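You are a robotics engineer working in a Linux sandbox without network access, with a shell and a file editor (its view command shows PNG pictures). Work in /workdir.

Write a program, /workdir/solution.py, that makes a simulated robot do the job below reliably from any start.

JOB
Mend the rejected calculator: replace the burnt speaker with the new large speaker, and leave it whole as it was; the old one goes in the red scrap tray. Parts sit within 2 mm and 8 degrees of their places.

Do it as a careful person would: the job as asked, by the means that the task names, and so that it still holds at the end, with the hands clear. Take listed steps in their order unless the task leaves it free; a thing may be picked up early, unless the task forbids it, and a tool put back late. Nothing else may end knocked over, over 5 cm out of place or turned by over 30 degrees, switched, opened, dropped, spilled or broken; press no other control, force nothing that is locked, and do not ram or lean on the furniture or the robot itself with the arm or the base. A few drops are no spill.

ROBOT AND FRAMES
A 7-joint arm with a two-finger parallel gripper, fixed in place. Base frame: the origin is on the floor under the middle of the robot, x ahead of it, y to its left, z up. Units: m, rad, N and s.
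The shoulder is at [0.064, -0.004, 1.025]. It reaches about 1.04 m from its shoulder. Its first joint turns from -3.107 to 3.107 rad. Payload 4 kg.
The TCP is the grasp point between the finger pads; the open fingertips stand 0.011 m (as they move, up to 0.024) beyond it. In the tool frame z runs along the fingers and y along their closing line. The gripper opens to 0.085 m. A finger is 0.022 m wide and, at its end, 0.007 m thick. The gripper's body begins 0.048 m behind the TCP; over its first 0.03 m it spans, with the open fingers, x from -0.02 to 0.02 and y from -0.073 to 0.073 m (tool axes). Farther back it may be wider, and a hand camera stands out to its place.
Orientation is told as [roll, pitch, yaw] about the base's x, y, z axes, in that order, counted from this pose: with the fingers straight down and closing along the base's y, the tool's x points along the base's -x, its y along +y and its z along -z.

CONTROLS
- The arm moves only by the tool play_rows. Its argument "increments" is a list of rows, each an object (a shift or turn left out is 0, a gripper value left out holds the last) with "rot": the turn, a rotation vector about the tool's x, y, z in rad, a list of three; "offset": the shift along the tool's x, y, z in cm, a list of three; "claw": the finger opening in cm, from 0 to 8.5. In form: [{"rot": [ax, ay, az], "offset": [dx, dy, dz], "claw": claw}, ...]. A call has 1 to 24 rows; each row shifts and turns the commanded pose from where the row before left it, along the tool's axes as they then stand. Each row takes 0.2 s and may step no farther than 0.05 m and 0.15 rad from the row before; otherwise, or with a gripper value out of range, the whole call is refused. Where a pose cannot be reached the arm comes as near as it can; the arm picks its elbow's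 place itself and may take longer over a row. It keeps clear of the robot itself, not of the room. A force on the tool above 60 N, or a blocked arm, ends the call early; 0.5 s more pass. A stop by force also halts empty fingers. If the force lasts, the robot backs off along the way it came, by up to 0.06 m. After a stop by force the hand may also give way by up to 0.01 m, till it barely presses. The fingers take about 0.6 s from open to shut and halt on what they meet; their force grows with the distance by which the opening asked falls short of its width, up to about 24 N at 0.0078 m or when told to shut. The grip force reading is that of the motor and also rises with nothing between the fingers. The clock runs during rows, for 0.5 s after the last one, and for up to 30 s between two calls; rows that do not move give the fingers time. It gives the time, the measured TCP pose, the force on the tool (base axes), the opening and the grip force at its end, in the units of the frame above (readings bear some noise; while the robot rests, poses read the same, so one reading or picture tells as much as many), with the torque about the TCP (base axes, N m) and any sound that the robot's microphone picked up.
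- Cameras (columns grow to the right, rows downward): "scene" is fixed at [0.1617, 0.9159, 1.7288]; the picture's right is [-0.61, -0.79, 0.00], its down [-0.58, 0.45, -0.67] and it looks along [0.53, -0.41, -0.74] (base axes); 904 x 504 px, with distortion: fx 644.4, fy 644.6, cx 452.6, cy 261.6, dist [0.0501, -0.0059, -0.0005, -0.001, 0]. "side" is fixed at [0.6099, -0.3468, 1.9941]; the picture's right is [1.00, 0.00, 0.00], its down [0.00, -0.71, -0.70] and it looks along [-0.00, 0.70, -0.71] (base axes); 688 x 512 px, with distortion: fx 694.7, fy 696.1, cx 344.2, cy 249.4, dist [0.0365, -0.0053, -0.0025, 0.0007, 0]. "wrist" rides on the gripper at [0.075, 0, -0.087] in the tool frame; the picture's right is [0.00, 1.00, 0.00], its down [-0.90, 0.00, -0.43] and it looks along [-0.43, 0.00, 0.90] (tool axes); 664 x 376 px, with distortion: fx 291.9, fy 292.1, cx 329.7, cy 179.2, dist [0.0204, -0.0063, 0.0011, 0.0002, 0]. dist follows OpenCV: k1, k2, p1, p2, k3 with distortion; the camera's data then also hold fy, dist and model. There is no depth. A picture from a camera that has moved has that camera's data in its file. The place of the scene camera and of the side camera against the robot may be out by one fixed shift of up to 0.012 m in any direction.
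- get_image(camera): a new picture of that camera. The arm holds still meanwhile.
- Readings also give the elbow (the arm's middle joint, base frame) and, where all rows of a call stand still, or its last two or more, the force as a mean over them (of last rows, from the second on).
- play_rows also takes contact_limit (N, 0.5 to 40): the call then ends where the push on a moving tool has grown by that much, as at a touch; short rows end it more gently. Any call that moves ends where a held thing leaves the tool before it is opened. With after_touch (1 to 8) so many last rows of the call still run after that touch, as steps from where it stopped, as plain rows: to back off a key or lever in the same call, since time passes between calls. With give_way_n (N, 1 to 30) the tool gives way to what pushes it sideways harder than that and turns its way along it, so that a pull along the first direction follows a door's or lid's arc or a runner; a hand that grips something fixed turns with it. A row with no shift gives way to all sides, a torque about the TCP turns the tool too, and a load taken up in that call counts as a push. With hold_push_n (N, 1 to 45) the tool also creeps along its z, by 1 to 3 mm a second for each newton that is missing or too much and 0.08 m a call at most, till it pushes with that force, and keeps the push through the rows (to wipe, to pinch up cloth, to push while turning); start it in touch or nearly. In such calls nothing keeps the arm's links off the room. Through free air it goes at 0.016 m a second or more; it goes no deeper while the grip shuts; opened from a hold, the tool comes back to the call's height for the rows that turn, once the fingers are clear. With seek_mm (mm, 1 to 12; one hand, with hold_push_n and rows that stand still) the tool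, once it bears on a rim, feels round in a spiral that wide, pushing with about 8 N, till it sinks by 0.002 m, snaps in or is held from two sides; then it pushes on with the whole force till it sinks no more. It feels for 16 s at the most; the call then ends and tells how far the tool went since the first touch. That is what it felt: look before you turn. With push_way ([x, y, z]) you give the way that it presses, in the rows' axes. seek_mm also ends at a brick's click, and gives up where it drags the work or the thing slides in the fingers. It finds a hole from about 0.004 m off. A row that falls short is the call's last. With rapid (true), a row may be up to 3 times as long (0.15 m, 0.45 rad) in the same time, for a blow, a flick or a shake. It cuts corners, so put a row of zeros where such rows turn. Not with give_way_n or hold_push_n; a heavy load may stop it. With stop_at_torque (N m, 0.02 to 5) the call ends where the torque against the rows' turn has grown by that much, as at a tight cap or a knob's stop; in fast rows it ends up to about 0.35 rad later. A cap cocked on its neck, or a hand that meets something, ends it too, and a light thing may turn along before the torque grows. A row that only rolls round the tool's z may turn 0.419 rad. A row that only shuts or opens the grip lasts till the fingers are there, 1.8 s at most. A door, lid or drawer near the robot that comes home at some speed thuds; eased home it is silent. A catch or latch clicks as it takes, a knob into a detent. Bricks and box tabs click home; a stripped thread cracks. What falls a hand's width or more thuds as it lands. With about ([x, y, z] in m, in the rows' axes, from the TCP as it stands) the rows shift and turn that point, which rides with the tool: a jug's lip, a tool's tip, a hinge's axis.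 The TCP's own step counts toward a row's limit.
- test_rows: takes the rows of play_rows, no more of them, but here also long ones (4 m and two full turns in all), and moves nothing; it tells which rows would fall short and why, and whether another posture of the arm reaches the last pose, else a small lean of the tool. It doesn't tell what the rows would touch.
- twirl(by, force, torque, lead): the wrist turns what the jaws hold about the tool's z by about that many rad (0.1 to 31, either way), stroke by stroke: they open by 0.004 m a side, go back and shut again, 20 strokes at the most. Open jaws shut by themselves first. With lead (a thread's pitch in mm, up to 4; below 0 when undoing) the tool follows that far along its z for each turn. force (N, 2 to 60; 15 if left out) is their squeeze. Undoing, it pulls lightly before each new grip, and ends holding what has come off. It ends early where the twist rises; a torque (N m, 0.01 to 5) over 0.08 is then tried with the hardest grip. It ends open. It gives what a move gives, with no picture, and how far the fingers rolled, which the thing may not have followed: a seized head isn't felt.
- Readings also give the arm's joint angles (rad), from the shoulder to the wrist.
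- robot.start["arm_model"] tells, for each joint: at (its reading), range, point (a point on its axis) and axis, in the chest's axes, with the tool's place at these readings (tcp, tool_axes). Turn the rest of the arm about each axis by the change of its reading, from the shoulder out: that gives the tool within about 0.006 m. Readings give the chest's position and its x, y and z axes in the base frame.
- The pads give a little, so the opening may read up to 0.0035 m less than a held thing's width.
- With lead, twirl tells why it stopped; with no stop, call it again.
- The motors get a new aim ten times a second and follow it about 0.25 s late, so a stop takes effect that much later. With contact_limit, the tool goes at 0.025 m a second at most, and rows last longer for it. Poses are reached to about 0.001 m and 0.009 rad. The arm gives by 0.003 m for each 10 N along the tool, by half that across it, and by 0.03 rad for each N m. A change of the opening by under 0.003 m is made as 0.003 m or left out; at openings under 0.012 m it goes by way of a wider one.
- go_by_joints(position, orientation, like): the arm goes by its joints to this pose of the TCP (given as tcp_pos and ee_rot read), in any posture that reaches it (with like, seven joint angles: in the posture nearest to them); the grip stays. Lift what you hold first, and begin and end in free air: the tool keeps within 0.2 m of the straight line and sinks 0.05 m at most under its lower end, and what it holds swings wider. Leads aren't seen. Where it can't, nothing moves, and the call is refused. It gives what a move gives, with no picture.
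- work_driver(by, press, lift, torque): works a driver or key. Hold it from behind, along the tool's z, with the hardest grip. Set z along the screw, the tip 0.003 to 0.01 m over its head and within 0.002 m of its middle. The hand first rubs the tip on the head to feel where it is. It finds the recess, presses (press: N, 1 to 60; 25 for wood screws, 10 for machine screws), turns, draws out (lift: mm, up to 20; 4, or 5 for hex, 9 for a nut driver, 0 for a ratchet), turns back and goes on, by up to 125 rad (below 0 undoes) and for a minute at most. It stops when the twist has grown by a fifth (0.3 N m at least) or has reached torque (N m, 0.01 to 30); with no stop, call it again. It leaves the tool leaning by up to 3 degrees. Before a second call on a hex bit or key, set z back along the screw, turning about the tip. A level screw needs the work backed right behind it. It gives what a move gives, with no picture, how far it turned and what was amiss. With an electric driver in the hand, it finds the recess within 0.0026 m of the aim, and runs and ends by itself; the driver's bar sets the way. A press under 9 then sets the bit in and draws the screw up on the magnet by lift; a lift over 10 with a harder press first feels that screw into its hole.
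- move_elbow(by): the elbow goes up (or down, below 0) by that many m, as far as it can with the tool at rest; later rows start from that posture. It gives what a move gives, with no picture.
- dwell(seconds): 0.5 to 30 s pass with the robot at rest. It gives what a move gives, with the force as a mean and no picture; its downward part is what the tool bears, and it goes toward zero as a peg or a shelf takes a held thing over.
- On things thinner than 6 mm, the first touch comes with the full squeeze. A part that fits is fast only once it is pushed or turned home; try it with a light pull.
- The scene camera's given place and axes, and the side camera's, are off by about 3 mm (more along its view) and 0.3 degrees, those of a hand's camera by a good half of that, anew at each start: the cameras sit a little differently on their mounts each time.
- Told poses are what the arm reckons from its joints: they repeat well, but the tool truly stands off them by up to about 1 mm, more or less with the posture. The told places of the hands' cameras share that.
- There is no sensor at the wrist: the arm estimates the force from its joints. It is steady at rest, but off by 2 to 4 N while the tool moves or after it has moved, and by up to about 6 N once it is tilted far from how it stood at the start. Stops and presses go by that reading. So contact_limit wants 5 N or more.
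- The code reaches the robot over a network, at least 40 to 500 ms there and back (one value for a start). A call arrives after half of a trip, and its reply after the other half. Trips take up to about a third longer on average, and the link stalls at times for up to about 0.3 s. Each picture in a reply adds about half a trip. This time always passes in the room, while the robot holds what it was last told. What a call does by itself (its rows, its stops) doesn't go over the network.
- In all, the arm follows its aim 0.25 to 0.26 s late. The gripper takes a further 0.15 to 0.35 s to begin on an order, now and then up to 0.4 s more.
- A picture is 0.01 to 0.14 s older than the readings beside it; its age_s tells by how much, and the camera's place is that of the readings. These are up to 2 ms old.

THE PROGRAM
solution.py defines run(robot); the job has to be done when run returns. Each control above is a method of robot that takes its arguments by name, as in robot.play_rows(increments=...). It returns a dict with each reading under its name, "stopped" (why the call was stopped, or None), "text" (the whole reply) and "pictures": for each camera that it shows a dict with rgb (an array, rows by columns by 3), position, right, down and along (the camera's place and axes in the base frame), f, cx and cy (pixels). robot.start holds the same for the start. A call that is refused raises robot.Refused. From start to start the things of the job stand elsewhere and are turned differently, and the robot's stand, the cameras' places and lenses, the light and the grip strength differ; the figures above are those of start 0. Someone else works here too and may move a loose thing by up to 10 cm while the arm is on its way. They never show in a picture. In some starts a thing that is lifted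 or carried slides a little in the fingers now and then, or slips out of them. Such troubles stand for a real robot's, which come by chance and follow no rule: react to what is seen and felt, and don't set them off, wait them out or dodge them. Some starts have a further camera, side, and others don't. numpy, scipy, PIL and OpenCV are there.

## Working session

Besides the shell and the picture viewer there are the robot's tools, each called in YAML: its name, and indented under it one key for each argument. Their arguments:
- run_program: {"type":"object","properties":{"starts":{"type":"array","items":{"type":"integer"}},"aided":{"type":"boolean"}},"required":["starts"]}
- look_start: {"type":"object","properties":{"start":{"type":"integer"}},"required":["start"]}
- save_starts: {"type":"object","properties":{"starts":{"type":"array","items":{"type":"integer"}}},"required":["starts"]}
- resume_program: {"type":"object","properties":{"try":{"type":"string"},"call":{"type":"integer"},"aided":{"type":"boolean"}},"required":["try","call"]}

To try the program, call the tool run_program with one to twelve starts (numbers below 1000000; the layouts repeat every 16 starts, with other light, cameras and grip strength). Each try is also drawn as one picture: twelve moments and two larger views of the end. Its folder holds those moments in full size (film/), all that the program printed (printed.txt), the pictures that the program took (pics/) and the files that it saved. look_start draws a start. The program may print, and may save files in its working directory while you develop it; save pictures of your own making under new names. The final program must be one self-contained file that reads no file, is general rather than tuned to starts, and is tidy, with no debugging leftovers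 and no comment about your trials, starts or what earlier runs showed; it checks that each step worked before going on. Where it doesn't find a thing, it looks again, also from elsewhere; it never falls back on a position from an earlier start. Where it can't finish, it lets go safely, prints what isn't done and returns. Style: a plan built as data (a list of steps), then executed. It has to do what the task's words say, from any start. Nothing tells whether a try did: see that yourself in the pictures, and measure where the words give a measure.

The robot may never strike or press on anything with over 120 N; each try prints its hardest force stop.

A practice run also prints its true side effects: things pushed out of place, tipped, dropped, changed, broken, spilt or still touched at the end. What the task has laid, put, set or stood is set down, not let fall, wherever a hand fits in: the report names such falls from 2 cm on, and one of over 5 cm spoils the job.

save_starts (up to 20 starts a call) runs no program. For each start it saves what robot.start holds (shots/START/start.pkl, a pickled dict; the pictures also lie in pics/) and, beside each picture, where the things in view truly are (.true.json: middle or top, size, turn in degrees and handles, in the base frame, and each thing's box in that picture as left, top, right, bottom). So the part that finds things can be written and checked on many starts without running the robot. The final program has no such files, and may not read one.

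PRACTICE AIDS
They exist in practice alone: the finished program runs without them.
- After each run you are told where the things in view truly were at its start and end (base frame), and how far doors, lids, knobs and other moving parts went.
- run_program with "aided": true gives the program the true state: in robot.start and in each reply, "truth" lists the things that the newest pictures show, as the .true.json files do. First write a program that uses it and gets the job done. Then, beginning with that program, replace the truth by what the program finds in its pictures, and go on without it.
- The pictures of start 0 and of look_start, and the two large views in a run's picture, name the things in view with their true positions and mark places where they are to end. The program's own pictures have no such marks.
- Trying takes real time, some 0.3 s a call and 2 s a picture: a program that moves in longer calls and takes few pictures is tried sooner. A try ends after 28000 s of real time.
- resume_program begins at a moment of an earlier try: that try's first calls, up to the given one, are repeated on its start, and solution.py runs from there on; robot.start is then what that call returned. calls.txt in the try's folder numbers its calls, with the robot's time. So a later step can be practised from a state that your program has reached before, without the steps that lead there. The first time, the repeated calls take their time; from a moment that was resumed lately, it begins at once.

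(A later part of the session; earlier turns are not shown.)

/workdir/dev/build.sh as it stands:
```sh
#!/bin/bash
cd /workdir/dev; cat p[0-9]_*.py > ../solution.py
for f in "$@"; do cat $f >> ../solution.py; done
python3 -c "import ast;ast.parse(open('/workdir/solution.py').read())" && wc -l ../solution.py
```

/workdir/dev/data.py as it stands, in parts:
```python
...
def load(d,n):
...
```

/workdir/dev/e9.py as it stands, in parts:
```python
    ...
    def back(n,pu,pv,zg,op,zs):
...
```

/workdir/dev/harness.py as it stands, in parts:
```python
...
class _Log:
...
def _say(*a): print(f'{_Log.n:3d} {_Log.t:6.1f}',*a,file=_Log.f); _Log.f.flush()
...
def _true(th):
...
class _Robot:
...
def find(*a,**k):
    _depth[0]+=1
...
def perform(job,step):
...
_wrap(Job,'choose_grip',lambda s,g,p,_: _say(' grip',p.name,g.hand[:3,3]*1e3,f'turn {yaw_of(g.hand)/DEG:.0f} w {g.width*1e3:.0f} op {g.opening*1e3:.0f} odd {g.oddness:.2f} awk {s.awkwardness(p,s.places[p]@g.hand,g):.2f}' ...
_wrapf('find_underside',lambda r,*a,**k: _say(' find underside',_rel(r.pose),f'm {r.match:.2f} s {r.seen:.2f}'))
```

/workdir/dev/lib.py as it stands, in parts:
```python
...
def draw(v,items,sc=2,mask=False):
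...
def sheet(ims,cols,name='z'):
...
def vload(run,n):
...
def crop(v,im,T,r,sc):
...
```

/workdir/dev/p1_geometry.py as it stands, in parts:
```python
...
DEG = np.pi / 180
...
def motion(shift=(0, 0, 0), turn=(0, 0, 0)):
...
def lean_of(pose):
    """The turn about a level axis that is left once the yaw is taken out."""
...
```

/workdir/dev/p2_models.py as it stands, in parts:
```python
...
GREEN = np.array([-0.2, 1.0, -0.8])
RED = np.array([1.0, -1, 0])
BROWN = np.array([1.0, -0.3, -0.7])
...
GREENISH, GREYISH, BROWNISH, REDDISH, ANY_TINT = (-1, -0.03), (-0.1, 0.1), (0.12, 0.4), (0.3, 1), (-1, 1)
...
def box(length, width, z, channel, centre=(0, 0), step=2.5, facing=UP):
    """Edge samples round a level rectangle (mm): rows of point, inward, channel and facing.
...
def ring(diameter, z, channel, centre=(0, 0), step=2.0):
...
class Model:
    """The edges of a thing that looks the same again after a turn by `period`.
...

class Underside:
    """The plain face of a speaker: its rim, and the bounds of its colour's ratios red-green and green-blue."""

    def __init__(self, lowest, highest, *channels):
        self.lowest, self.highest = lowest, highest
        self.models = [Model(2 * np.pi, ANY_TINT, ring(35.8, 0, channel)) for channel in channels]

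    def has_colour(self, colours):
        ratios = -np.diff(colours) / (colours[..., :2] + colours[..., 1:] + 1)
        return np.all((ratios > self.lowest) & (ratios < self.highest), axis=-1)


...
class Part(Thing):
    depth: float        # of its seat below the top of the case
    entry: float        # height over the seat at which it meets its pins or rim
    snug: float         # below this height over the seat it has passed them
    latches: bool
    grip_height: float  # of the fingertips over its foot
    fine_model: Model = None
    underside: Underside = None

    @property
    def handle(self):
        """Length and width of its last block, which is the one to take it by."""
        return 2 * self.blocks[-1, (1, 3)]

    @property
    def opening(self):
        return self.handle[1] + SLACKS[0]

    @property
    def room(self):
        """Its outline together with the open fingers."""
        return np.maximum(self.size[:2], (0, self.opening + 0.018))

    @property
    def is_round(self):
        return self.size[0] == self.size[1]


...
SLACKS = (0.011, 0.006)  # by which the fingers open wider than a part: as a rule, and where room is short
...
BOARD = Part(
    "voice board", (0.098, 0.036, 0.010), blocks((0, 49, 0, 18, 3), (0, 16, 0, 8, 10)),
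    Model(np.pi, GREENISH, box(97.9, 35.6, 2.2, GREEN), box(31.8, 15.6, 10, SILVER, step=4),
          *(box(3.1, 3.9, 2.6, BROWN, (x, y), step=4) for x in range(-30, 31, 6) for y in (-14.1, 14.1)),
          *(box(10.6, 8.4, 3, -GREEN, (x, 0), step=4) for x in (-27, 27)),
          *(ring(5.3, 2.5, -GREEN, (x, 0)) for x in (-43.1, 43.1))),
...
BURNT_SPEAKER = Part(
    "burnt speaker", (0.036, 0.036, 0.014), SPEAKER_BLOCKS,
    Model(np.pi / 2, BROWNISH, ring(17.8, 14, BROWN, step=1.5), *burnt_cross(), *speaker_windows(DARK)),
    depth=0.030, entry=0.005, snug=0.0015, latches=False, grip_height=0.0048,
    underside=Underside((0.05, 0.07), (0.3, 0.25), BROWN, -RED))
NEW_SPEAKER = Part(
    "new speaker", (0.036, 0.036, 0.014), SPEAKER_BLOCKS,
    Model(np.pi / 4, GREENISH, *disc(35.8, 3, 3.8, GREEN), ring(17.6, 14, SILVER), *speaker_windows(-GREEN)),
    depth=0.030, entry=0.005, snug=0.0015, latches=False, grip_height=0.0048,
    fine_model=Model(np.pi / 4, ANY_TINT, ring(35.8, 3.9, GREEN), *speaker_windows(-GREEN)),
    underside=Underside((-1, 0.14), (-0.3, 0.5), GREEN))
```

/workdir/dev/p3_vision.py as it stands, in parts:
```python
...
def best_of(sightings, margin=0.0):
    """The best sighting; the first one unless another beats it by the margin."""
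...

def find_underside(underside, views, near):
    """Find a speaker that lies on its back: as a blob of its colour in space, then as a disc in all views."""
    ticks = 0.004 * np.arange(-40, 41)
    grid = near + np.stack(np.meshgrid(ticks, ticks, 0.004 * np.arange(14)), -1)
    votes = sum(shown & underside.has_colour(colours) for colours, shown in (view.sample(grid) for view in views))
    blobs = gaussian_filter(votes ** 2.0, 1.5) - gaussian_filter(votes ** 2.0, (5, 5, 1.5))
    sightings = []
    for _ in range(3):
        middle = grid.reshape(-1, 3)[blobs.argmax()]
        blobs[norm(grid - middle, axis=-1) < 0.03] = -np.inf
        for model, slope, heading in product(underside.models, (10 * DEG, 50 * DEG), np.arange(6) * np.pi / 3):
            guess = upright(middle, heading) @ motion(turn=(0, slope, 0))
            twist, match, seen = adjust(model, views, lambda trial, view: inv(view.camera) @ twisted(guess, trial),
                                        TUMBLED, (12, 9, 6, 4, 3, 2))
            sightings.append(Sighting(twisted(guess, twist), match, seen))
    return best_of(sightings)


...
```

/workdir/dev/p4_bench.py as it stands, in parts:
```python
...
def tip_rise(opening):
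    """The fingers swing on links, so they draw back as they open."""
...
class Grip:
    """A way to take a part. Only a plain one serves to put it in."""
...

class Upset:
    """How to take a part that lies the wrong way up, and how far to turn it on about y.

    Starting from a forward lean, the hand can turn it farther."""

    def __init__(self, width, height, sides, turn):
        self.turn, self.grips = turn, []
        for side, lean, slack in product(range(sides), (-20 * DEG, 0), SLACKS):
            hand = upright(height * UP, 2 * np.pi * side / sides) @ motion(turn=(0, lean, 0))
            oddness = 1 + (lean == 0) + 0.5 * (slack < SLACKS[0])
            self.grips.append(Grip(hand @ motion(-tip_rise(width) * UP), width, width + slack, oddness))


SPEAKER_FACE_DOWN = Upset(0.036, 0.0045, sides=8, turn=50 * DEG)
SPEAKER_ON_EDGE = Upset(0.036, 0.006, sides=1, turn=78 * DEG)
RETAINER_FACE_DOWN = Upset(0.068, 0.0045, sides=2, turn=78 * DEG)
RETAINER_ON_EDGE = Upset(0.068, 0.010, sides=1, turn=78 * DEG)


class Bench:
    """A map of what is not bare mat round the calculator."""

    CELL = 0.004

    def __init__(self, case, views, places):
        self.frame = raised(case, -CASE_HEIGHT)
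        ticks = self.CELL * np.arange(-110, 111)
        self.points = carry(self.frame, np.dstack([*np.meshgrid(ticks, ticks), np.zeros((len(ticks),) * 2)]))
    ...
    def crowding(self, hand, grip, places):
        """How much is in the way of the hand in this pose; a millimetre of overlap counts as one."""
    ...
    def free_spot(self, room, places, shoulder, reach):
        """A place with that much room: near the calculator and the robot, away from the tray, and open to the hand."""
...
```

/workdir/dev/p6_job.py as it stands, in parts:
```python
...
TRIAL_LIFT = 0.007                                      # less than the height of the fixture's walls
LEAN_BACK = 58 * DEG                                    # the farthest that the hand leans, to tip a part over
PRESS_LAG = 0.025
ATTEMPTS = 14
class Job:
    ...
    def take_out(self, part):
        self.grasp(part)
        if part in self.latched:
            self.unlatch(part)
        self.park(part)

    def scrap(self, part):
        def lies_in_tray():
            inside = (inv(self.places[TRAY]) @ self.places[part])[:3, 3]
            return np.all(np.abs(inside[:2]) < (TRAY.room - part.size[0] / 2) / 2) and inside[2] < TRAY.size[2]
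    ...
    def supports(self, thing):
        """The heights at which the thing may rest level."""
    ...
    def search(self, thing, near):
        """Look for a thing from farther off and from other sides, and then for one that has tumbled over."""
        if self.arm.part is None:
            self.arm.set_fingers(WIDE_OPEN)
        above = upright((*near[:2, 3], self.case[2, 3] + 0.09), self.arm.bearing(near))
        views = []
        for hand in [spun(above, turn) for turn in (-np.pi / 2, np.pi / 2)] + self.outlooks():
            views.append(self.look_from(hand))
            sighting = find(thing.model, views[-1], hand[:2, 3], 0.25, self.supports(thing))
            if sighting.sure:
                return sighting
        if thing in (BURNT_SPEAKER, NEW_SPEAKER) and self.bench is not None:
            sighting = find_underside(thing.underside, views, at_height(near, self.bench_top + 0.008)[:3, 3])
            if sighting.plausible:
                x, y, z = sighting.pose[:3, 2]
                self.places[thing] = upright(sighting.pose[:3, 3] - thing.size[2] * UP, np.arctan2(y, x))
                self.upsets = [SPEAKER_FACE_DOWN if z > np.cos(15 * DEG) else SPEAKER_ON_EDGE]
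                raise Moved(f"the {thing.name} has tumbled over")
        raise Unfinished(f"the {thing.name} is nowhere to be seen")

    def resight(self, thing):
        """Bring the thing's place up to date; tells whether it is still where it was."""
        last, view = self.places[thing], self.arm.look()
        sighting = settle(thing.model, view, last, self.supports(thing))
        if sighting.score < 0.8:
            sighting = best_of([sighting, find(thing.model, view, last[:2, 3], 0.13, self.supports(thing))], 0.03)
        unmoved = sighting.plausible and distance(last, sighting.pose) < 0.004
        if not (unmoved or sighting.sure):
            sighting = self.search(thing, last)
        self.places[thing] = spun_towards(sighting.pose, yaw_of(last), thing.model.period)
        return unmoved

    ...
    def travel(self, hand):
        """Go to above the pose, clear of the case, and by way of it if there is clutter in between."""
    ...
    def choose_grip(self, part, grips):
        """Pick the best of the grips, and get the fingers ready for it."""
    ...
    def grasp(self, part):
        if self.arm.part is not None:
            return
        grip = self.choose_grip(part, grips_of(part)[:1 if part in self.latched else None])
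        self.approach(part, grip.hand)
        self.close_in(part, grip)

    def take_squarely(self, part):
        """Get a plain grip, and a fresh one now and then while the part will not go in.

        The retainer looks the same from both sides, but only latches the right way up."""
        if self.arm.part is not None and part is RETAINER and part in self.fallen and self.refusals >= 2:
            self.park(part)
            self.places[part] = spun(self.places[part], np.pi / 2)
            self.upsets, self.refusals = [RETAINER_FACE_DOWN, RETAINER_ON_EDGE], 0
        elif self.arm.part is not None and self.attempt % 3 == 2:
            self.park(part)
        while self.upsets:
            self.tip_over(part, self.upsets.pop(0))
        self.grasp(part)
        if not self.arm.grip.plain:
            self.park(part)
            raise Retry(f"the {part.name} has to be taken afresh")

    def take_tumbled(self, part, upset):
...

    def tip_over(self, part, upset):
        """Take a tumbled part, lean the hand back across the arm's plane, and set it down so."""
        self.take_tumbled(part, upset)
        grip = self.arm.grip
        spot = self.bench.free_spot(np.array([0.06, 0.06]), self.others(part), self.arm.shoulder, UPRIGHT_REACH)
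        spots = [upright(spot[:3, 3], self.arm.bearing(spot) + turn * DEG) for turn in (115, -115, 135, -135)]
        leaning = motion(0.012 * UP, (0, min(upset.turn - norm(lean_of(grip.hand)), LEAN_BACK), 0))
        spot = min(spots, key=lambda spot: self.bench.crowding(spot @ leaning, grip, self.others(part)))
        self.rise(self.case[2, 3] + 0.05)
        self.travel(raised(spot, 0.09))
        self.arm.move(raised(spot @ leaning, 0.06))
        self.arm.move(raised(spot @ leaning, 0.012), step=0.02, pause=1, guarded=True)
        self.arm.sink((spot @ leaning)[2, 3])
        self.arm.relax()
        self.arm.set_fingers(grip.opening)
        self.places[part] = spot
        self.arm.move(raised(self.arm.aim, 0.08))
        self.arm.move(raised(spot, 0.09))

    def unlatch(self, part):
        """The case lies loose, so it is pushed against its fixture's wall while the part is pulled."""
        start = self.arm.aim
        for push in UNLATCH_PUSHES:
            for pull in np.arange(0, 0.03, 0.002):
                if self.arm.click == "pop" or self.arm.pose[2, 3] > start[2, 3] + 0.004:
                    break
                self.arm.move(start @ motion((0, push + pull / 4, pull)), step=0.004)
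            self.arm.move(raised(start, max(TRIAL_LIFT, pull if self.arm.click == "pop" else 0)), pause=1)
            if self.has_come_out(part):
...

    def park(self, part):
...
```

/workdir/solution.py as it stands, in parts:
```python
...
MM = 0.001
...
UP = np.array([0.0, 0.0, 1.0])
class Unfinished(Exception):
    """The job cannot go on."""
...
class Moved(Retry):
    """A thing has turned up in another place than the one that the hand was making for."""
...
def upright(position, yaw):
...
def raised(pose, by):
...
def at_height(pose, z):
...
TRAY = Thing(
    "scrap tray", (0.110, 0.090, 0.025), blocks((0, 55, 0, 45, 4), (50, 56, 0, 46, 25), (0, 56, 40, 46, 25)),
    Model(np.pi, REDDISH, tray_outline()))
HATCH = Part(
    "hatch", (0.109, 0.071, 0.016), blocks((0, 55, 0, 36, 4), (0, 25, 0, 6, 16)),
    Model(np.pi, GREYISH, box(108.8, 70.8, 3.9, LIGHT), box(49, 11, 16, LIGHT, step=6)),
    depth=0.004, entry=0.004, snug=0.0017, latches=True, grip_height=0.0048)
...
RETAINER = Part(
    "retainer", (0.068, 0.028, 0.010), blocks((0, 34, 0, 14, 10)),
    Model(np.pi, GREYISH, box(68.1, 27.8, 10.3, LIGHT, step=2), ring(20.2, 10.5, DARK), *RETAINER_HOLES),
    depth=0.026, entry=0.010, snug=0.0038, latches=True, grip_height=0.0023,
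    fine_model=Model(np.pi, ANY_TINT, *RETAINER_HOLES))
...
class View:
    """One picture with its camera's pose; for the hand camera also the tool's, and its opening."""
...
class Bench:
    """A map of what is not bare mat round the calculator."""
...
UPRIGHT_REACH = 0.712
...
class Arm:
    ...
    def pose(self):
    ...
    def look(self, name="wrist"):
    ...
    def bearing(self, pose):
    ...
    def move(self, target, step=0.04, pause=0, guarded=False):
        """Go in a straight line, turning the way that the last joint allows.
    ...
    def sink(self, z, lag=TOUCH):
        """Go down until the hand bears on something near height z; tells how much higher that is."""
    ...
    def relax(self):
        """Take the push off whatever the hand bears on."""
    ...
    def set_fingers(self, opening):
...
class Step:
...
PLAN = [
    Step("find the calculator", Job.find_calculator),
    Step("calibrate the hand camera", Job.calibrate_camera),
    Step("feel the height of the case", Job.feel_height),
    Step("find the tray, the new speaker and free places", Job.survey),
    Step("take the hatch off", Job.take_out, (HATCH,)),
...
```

View /workdir/runs/027_start123/film.png

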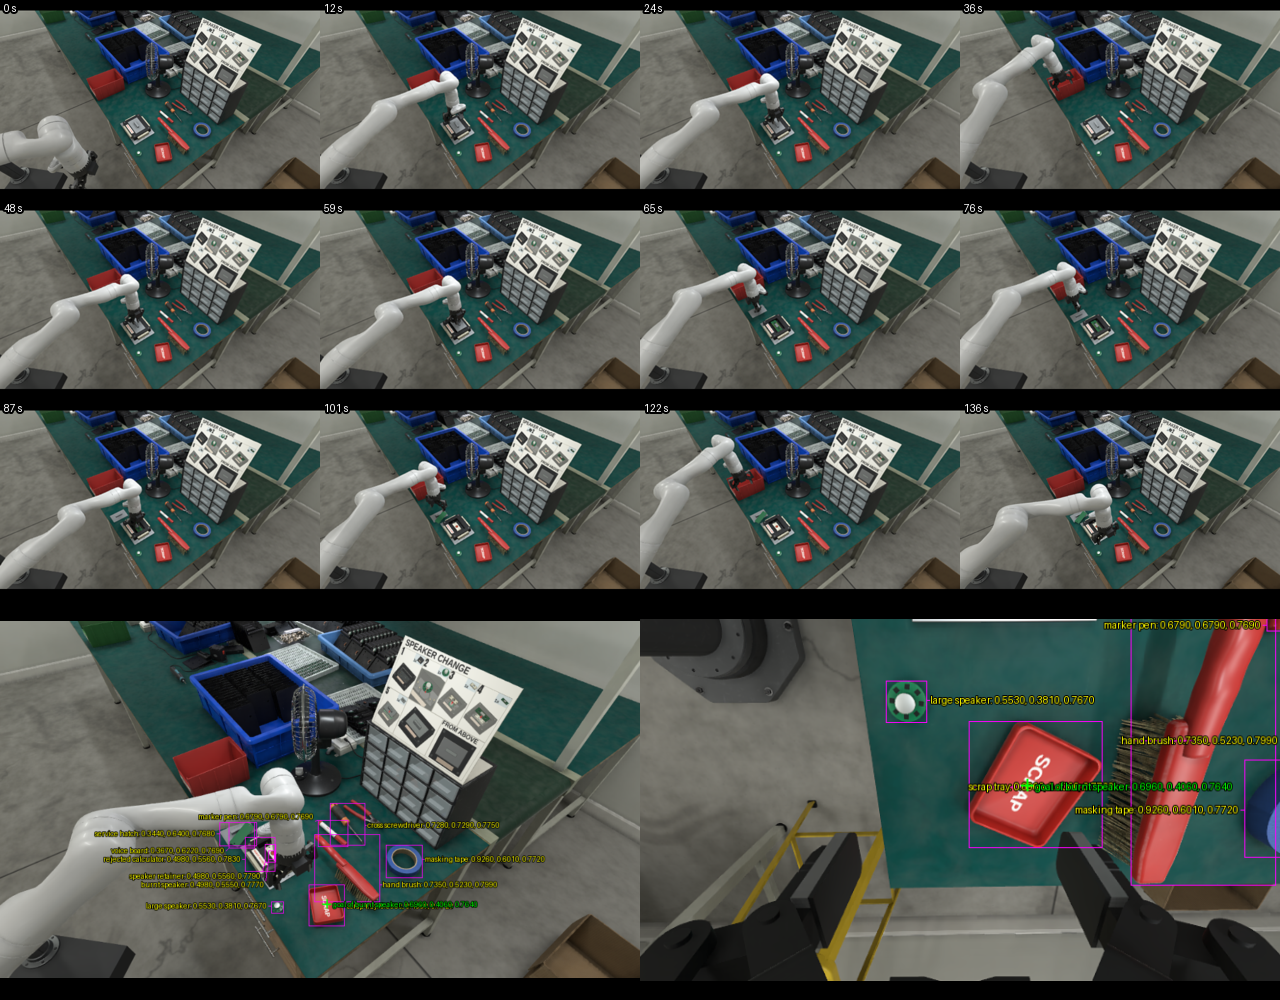

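```bash
cd /workdir; cat > dev/t35.py <<'E'
from lib import *
ims=[]
for n in (15,16,17):
    v,D=vload('027_start123',n); C=D['case']
    sup=[C[2,3]-0.04,C[2,3]-0.036,C[2,3]-0.014,C[2,3]]
    s=find(BOARD.model,v,(C@motion((-0.15,-0.045,0)))[:2,3],0.13,sup); print(s.match,(inv(C)@s.pose)[:3,3]*1e3,lean_of(inv(C)@s.pose)/DEG)
    ims.append(crop(v,draw(v,[],3),s.pose,300,3)); ims.append(crop(v,draw(v,[(BOARD.model,s.pose)],3),s.pose,300,3))
sheet([ims[i] for i in (0,2,4,1,3,5)],3)
E
cd dev; python3 t35.py
```

```text
0.45184608100661966 [-140.17  -44.6   -26.54] [0.61 9.39 0.  ]
0.45772382835478104 [-139.86  -45.19  -27.21] [-0.84  9.15 -0.  ]
0.44565426388354323 [-139.48  -44.58  -26.01] [ 1.24 12.08 -0.  ]
```

View /workdir/pics/z.png

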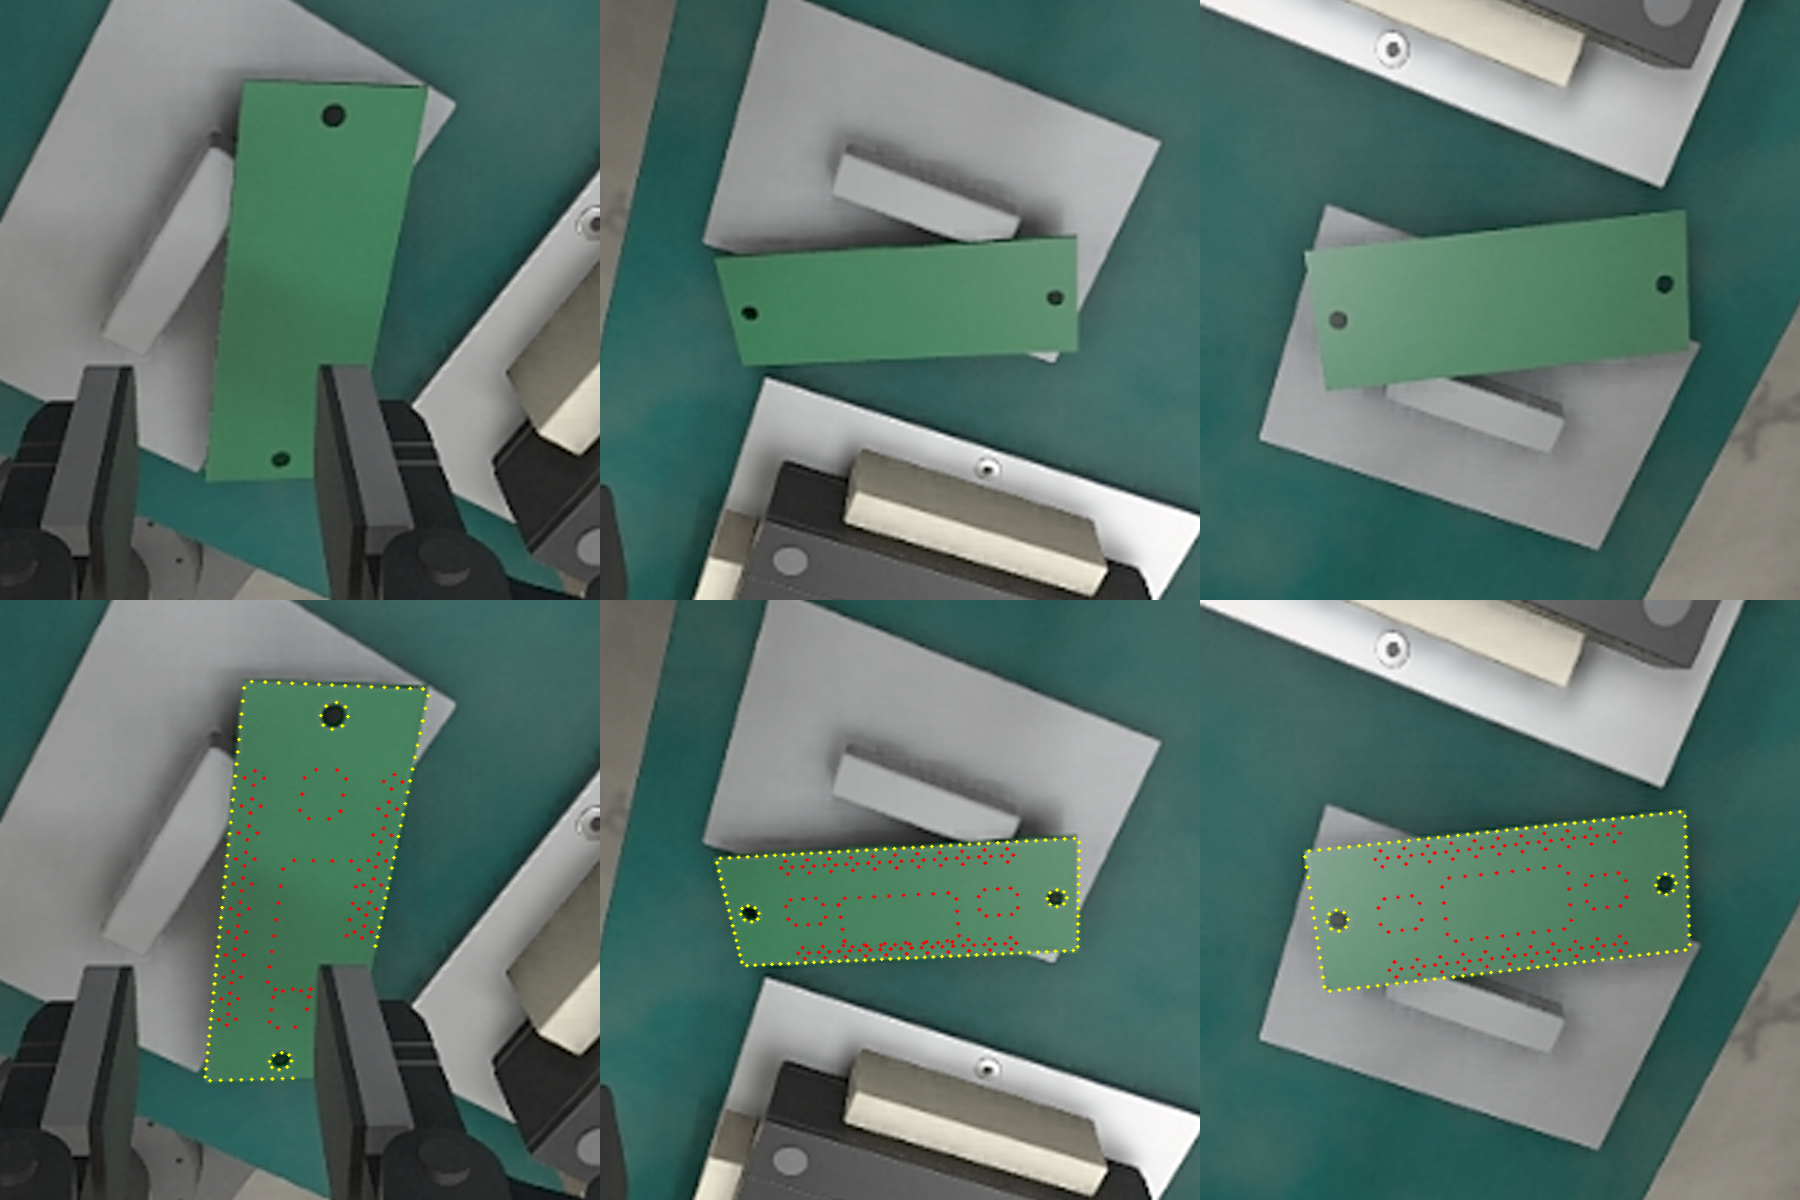

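```bash
cd /workdir; python3 - <<'E'
def sub(f,a,b):
    s=open(f).read(); assert s.count(a)==1,(f,a,s.count(a)); open(f,'w').write(s.replace(a,b))
s=open('dev/p4_bench.py').read()
a=s.index('class Upset:'); b=s.index('class Bench:')
s=s[:a]+'''class Upset:
    """A way to turn a part that lies the wrong way up, about the line between the fingers.

    The hand takes it at (x, z) of its frame, leaning forwards if there is room, and lets it go at (x, z) over a
    free spot, leaning back. Lengths are in millimetres."""

    def __init__(self, width, sides, take_at, free_at, lean_back):
        def leaning(point, lean):
            return motion(np.insert(point, 1, 0) * MM, (0, lean * DEG, 0))

        width *= MM
        self.freeing = leaning(free_at, lean_back)
        self.grips = [Grip(upright((0, 0, 0), turn) @ leaning(take_at, lean) @ motion(-tip_rise(width) * UP),
                           width, width + slack, 1 + (lean == 0) + 0.5 * (slack < SLACKS[0]))
                      for turn, lean, slack in product(np.arange(sides) * 2 * np.pi / sides, (-20, 0), SLACKS)]


SPEAKER_FACE_DOWN = Upset(36, sides=8, take_at=(0, 4.5), free_at=(0, 12), lean_back=30)
SPEAKER_ON_EDGE = Upset(36, sides=1, take_at=(0, 6), free_at=(0, 12), lean_back=58)
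RETAINER_FACE_DOWN = Upset(68, sides=2, take_at=(0, 4.5), free_at=(0, 12), lean_back=58)
RETAINER_ON_EDGE = Upset(68, sides=1, take_at=(0, 10), free_at=(0, 12), lean_back=58)
BOARD_FACE_DOWN = Upset(36, sides=2, take_at=(-33, 3.5), free_at=(-25, 78), lean_back=88)


'''+s[b:]
open('dev/p4_bench.py','w').write(s)

s=open('dev/p6_job.py').read()
a=s.index('    def tip_over('); b=s.index('    def unlatch(')
s=s[:a]+'''    def tip_over(self, part, upset):
        """The hand leans across the arm's plane, where the wrist does not have to pass through straight."""
        self.take_tumbled(part, upset)
        grip, others = self.arm.grip, self.others(part)
        spot = self.bench.free_spot(np.array([0.06, 0.06]), others, self.arm.shoulder, UPRIGHT_REACH)
        spots = [upright(spot[:3, 3], self.arm.bearing(spot) + turn * DEG) for turn in (115, -115, 135, -135)]
        spot = min(spots, key=lambda spot: self.bench.crowding(spot @ upset.freeing, grip, others))
        hand = spot @ upset.freeing
        above = at_height(spot, hand[2, 3] + 0.07)
        self.travel(above)
        self.arm.move(raised(hand, 0.07))
        self.arm.move(raised(hand, 0.012), step=0.02, pause=1, guarded=True)
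        self.arm.sink(hand[2, 3])
        self.arm.relax()
        self.arm.set_fingers(grip.opening)
        self.places[part] = spot
        self.arm.move(raised(hand, 0.07))
        self.arm.move(above)

'''+s[b:]
a=s.index('        if thing in (BURNT_SPEAKER, NEW_SPEAKER) and self.bench'); b=s.index('    def resight(')
s=s[:a]+'''        if self.bench is not None:
            self.search_tumbled(thing, near, views)
        if self.upsets:
            raise Moved(f"the {thing.name} has tumbled over")
        raise Unfinished(f"the {thing.name} is nowhere to be seen")

    def search_tumbled(self, thing, near, views):
        """If the thing lies on its back, note where, and how to turn it."""
        if thing is BOARD:
            sighting = best_of([find(BOARD_BACK, view, near[:2, 3], 0.15, self.supports(thing)) for view in views])
            if sighting.sure:
                self.places[thing], self.upsets = sighting.pose, [BOARD_FACE_DOWN]
        elif thing in SPEAKER_BACKS:
            sighting = find_speaker_back(SPEAKER_BACKS[thing], views, at_height(near, self.bench_top + 0.008)[:3, 3])
            if sighting.plausible:
                x, y, z = sighting.pose[:3, 2]
                self.places[thing] = upright(sighting.pose[:3, 3] - thing.size[2] * UP, np.arctan2(y, x))
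                self.upsets = [SPEAKER_FACE_DOWN if z > np.cos(15 * DEG) else SPEAKER_ON_EDGE]

'''+s[b:]
open('dev/p6_job.py','w').write(s)
sub('dev/p6_job.py','''            self.park(part)
        while self.upsets:
            self.tip_over(part, self.upsets.pop(0))
        self.grasp(part)
''','''            self.park(part)
        self.grasp(part)
''')
sub('dev/p6_job.py','''        grip = self.choose_grip(part, grips_of''','''        while self.upsets:
            self.tip_over(part, self.upsets.pop(0))
        grip = self.choose_grip(part, grips_of''')
sub('dev/p6_job.py','''LEAN_BACK = 58 * DEG                                    # the farthest that the hand leans, to tip a part over
''','')
sub('dev/p2_models.py','class Underside:','class SpeakerBack:')
sub('dev/p2_models.py','''    underside: Underside = None
''','')
sub('dev/p2_models.py''',''',
    underside=Underside((0.05, 0.07), (0.3, 0.25), BROWN, -RED))''',')')
sub('dev/p2_models.py',''',
    underside=Underside((-1, 0.14), (-0.3, 0.5), GREEN))
''',''')

BOARD_BACK = Model(np.pi, GREENISH, box(97.9, 35.6, 10, GREEN), *(ring(5.3, 10, -GREEN, (x, 0)) for x in (-43.1, 43.1)))
SPEAKER_BACKS = {BURNT_SPEAKER: SpeakerBack((0.05, 0.07), (0.3, 0.25), BROWN, -RED),
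                 NEW_SPEAKER: SpeakerBack((-1, 0.14), (-0.3, 0.5), GREEN)}
''')
s=open('dev/p3_vision.py').read().replace('find_underside(underside,','find_speaker_back(back,').replace('underside.','back.'); open('dev/p3_vision.py','w').write(s)
s=open('dev/harness.py').read().replace("'find_underside'","'find_speaker_back'"); open('dev/harness.py','w').write(s)
E
cat > dev/x_turn.py <<'E'

def _topple(job,part):
    if getattr(job,'toppled',None) is part: return
    job.grasp(part); job.park(part)
    job.toppled=part
    job.tip_over(part,Upset(18,8,(0,8),(0,12),68) if part.is_round else Upset(36,2,(-33,-0.5),(-25,78),88))
    job.arm.move(raised(job.places[part],0.10),pause=1); job.arm.look()
    _say('SAB',part.name,_true(part))
PLAN.insert(6,Step('topple board',_topple,(BOARD,)))
PLAN[7:]=[Step('put the voice board back',Job.put_in,(BOARD,))]
ATTEMPTS=8
E
dev/build.sh harness.py; grep -n "underside\|Underside" solution.py
```

```text
1480 ../solution.py
603:    """Points on the underside of both fingers, in the hand's frame."""
1480:_wrapf('find_speaker_back',lambda r,*a,**k: _say(' find underside',_rel(r.pose),f'm {r.match:.2f} s {r.seen:.2f}'))
```

run_program:
  starts: [123]
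  aided: true

```text
start 123: the program ran to its end; ended at 300 s after 225 calls; force stops 0; side effects: none; picture: runs/028_start123/film.png
truly, at the start (base frame, m): large speaker middle [0.553, 0.381, 0.767], turned -6.0 degrees; service hatch middle [0.498, 0.555, 0.804], turned -45.0 degrees; red scrap tray top [0.696, 0.406, 0.764], turned -71.0 degrees
truly, at the end (base frame, m): large speaker middle [0.498, 0.556, 0.777], turned 46.0 degrees; service hatch middle [0.498, 0.556, 0.804], turned -45.0 degrees; burnt speaker middle [0.696, 0.406, 0.771], turned -25.0 degrees; red scrap tray top [0.696, 0.406, 0.764], turned -71.0 degrees; rejected calculator middle [0.498, 0.556, 0.783], turned -45.0 degrees; marker pen middle [0.679, 0.679, 0.769], turned -39.0 degrees; hand brush middle [0.735, 0.523, 0.799], turned -42.0 degrees; scrap tray middle [0.696, 0.406, 0.772], turned -71.0 degrees; cross screwdriver middle [0.728, 0.729, 0.775], turned -49.0 degrees; pliers middle [0.781, 0.779, 0.768], turned -37.0 degrees; desk fan vanes middle [0.536, 0.948, 1.025], turned to 0.0 degrees (shut 0.0, open 180.0); desk fan speed dial middle [0.508, 0.943, 0.807], turned to 0.0 degrees (shut 0.0, open 120.0); desk fan middle [0.577, 0.956, 0.959], turned -80.0 degrees
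truly, parts that move: desk fan vanes turns from 0 (shut) to 180 (open) degrees: 0 at the start, 0 to 0 on the way, 0 at the end; desk fan speed dial turns from 0 (shut) to 120 (open) degrees: 0 at the start, 0 to 0 on the way, 0 at the end; top drawer unit drawer slides from 0 (shut) to 455 (open) mm: 0 at the start, 0 to 0 on the way, 0 at the end
put the voice board back: the voice board is not where it was
The calculator has its new speaker and is whole again; the burnt one is in the scrap tray.
calls 225 pics 52 t 300 cpu 9
```

```bash
cd /workdir; cat > dev/x_resume.py <<'E'

def run(robot):
    _Log.f=open('log.txt','w')
    def L(n): return pickle.load(open(f'/workdir/runs/{RESUME}/v{n}.pkl','rb'))
    r=_Robot(robot); st=dict(robot.play_rows(increments=[{}])); st['pictures']=robot.get_image(camera='wrist')['pictures']; r.start=st
    job=Job(r); D=L(VIEW); _Log.job=job
    job.case=D['case']; job.arm.mount=inv(D['tool'])@D['camera']
    th={t.name:t for t in (TRAY,HATCH,BOARD,RETAINER,BURNT_SPEAKER,NEW_SPEAKER)}
    job.places={th[k]:p for k,p in D['places'].items()}
    views=[View(d['pic'],d['camera'],d['tool'],d['opening']) for d in map(L,(4,5,6))]
    job.bench=Bench(job.case,views,{th[k]:p for k,p in L(7)['places'].items() if th[k] in (TRAY,NEW_SPEAKER)})
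    i=[s.text for s in PLAN].index(D['step'])
    job.latched-={s.parts[0] for s in PLAN[:i+1] if s.parts}; job.fallen.add(PLAN[i].parts[0])
    for step in PLAN[i:]: perform(job,step)
    print('done')
E
dev/build.sh harness.py x_resume.py; echo "RESUME='027_start123'; VIEW=15" >> solution.py
```

```text
1495 ../solution.py
```

resume_program:
  try: "027_start123"
  call: 66
  aided: true

```text
start 123: the program ran to its end; ended at 742 s after 319 calls; force stops 0; side effects: none; picture: runs/029_start123/film.png
truly, at the start (base frame, m): large speaker middle [0.553, 0.381, 0.767], turned -6.0 degrees; service hatch middle [0.498, 0.555, 0.804], turned -45.0 degrees; red scrap tray top [0.696, 0.406, 0.764], turned -71.0 degrees
truly, at the end (base frame, m): large speaker middle [0.498, 0.555, 0.777], turned 34.0 degrees; service hatch middle [0.498, 0.555, 0.804], turned -45.0 degrees; burnt speaker middle [0.696, 0.406, 0.771], turned -26.0 degrees; red scrap tray top [0.696, 0.406, 0.764], turned -71.0 degrees; rejected calculator middle [0.498, 0.555, 0.783], turned -45.0 degrees; marker pen middle [0.679, 0.679, 0.769], turned -39.0 degrees; hand brush middle [0.735, 0.523, 0.799], turned -42.0 degrees; scrap tray middle [0.696, 0.406, 0.772], turned -71.0 degrees; cross screwdriver middle [0.728, 0.729, 0.775], turned -49.0 degrees; pliers middle [0.781, 0.779, 0.768], turned -37.0 degrees; desk fan vanes middle [0.536, 0.948, 1.025], turned to 0.0 degrees (shut 0.0, open 180.0); desk fan speed dial middle [0.508, 0.943, 0.807], turned to 0.0 degrees (shut 0.0, open 120.0); desk fan middle [0.577, 0.956, 0.959], turned -80.0 degrees
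truly, parts that move: desk fan vanes turns from 0 (shut) to 180 (open) degrees: 0 at the start, 0 to 0 on the way, 0 at the end; desk fan speed dial turns from 0 (shut) to 120 (open) degrees: 0 at the start, 0 to 0 on the way, 0 at the end; top drawer unit drawer slides from 0 (shut) to 455 (open) mm: 0 at the start, 0 to 0 on the way, 0 at the end
take the voice board out: the voice board has tumbled over
take the voice board out: the voice board has tumbled over
take the voice board out: the voice board slipped out of the fingers
take the voice board out: the voice board has tumbled over
take the voice board out: the voice board has tumbled over
take the voice board out: the voice board slipped out of the fingers
take the voice board out: the voice board has tumbled over
take the voice board out: the voice board has tumbled over
take the voice board out: the voice board is not where it was
done
```

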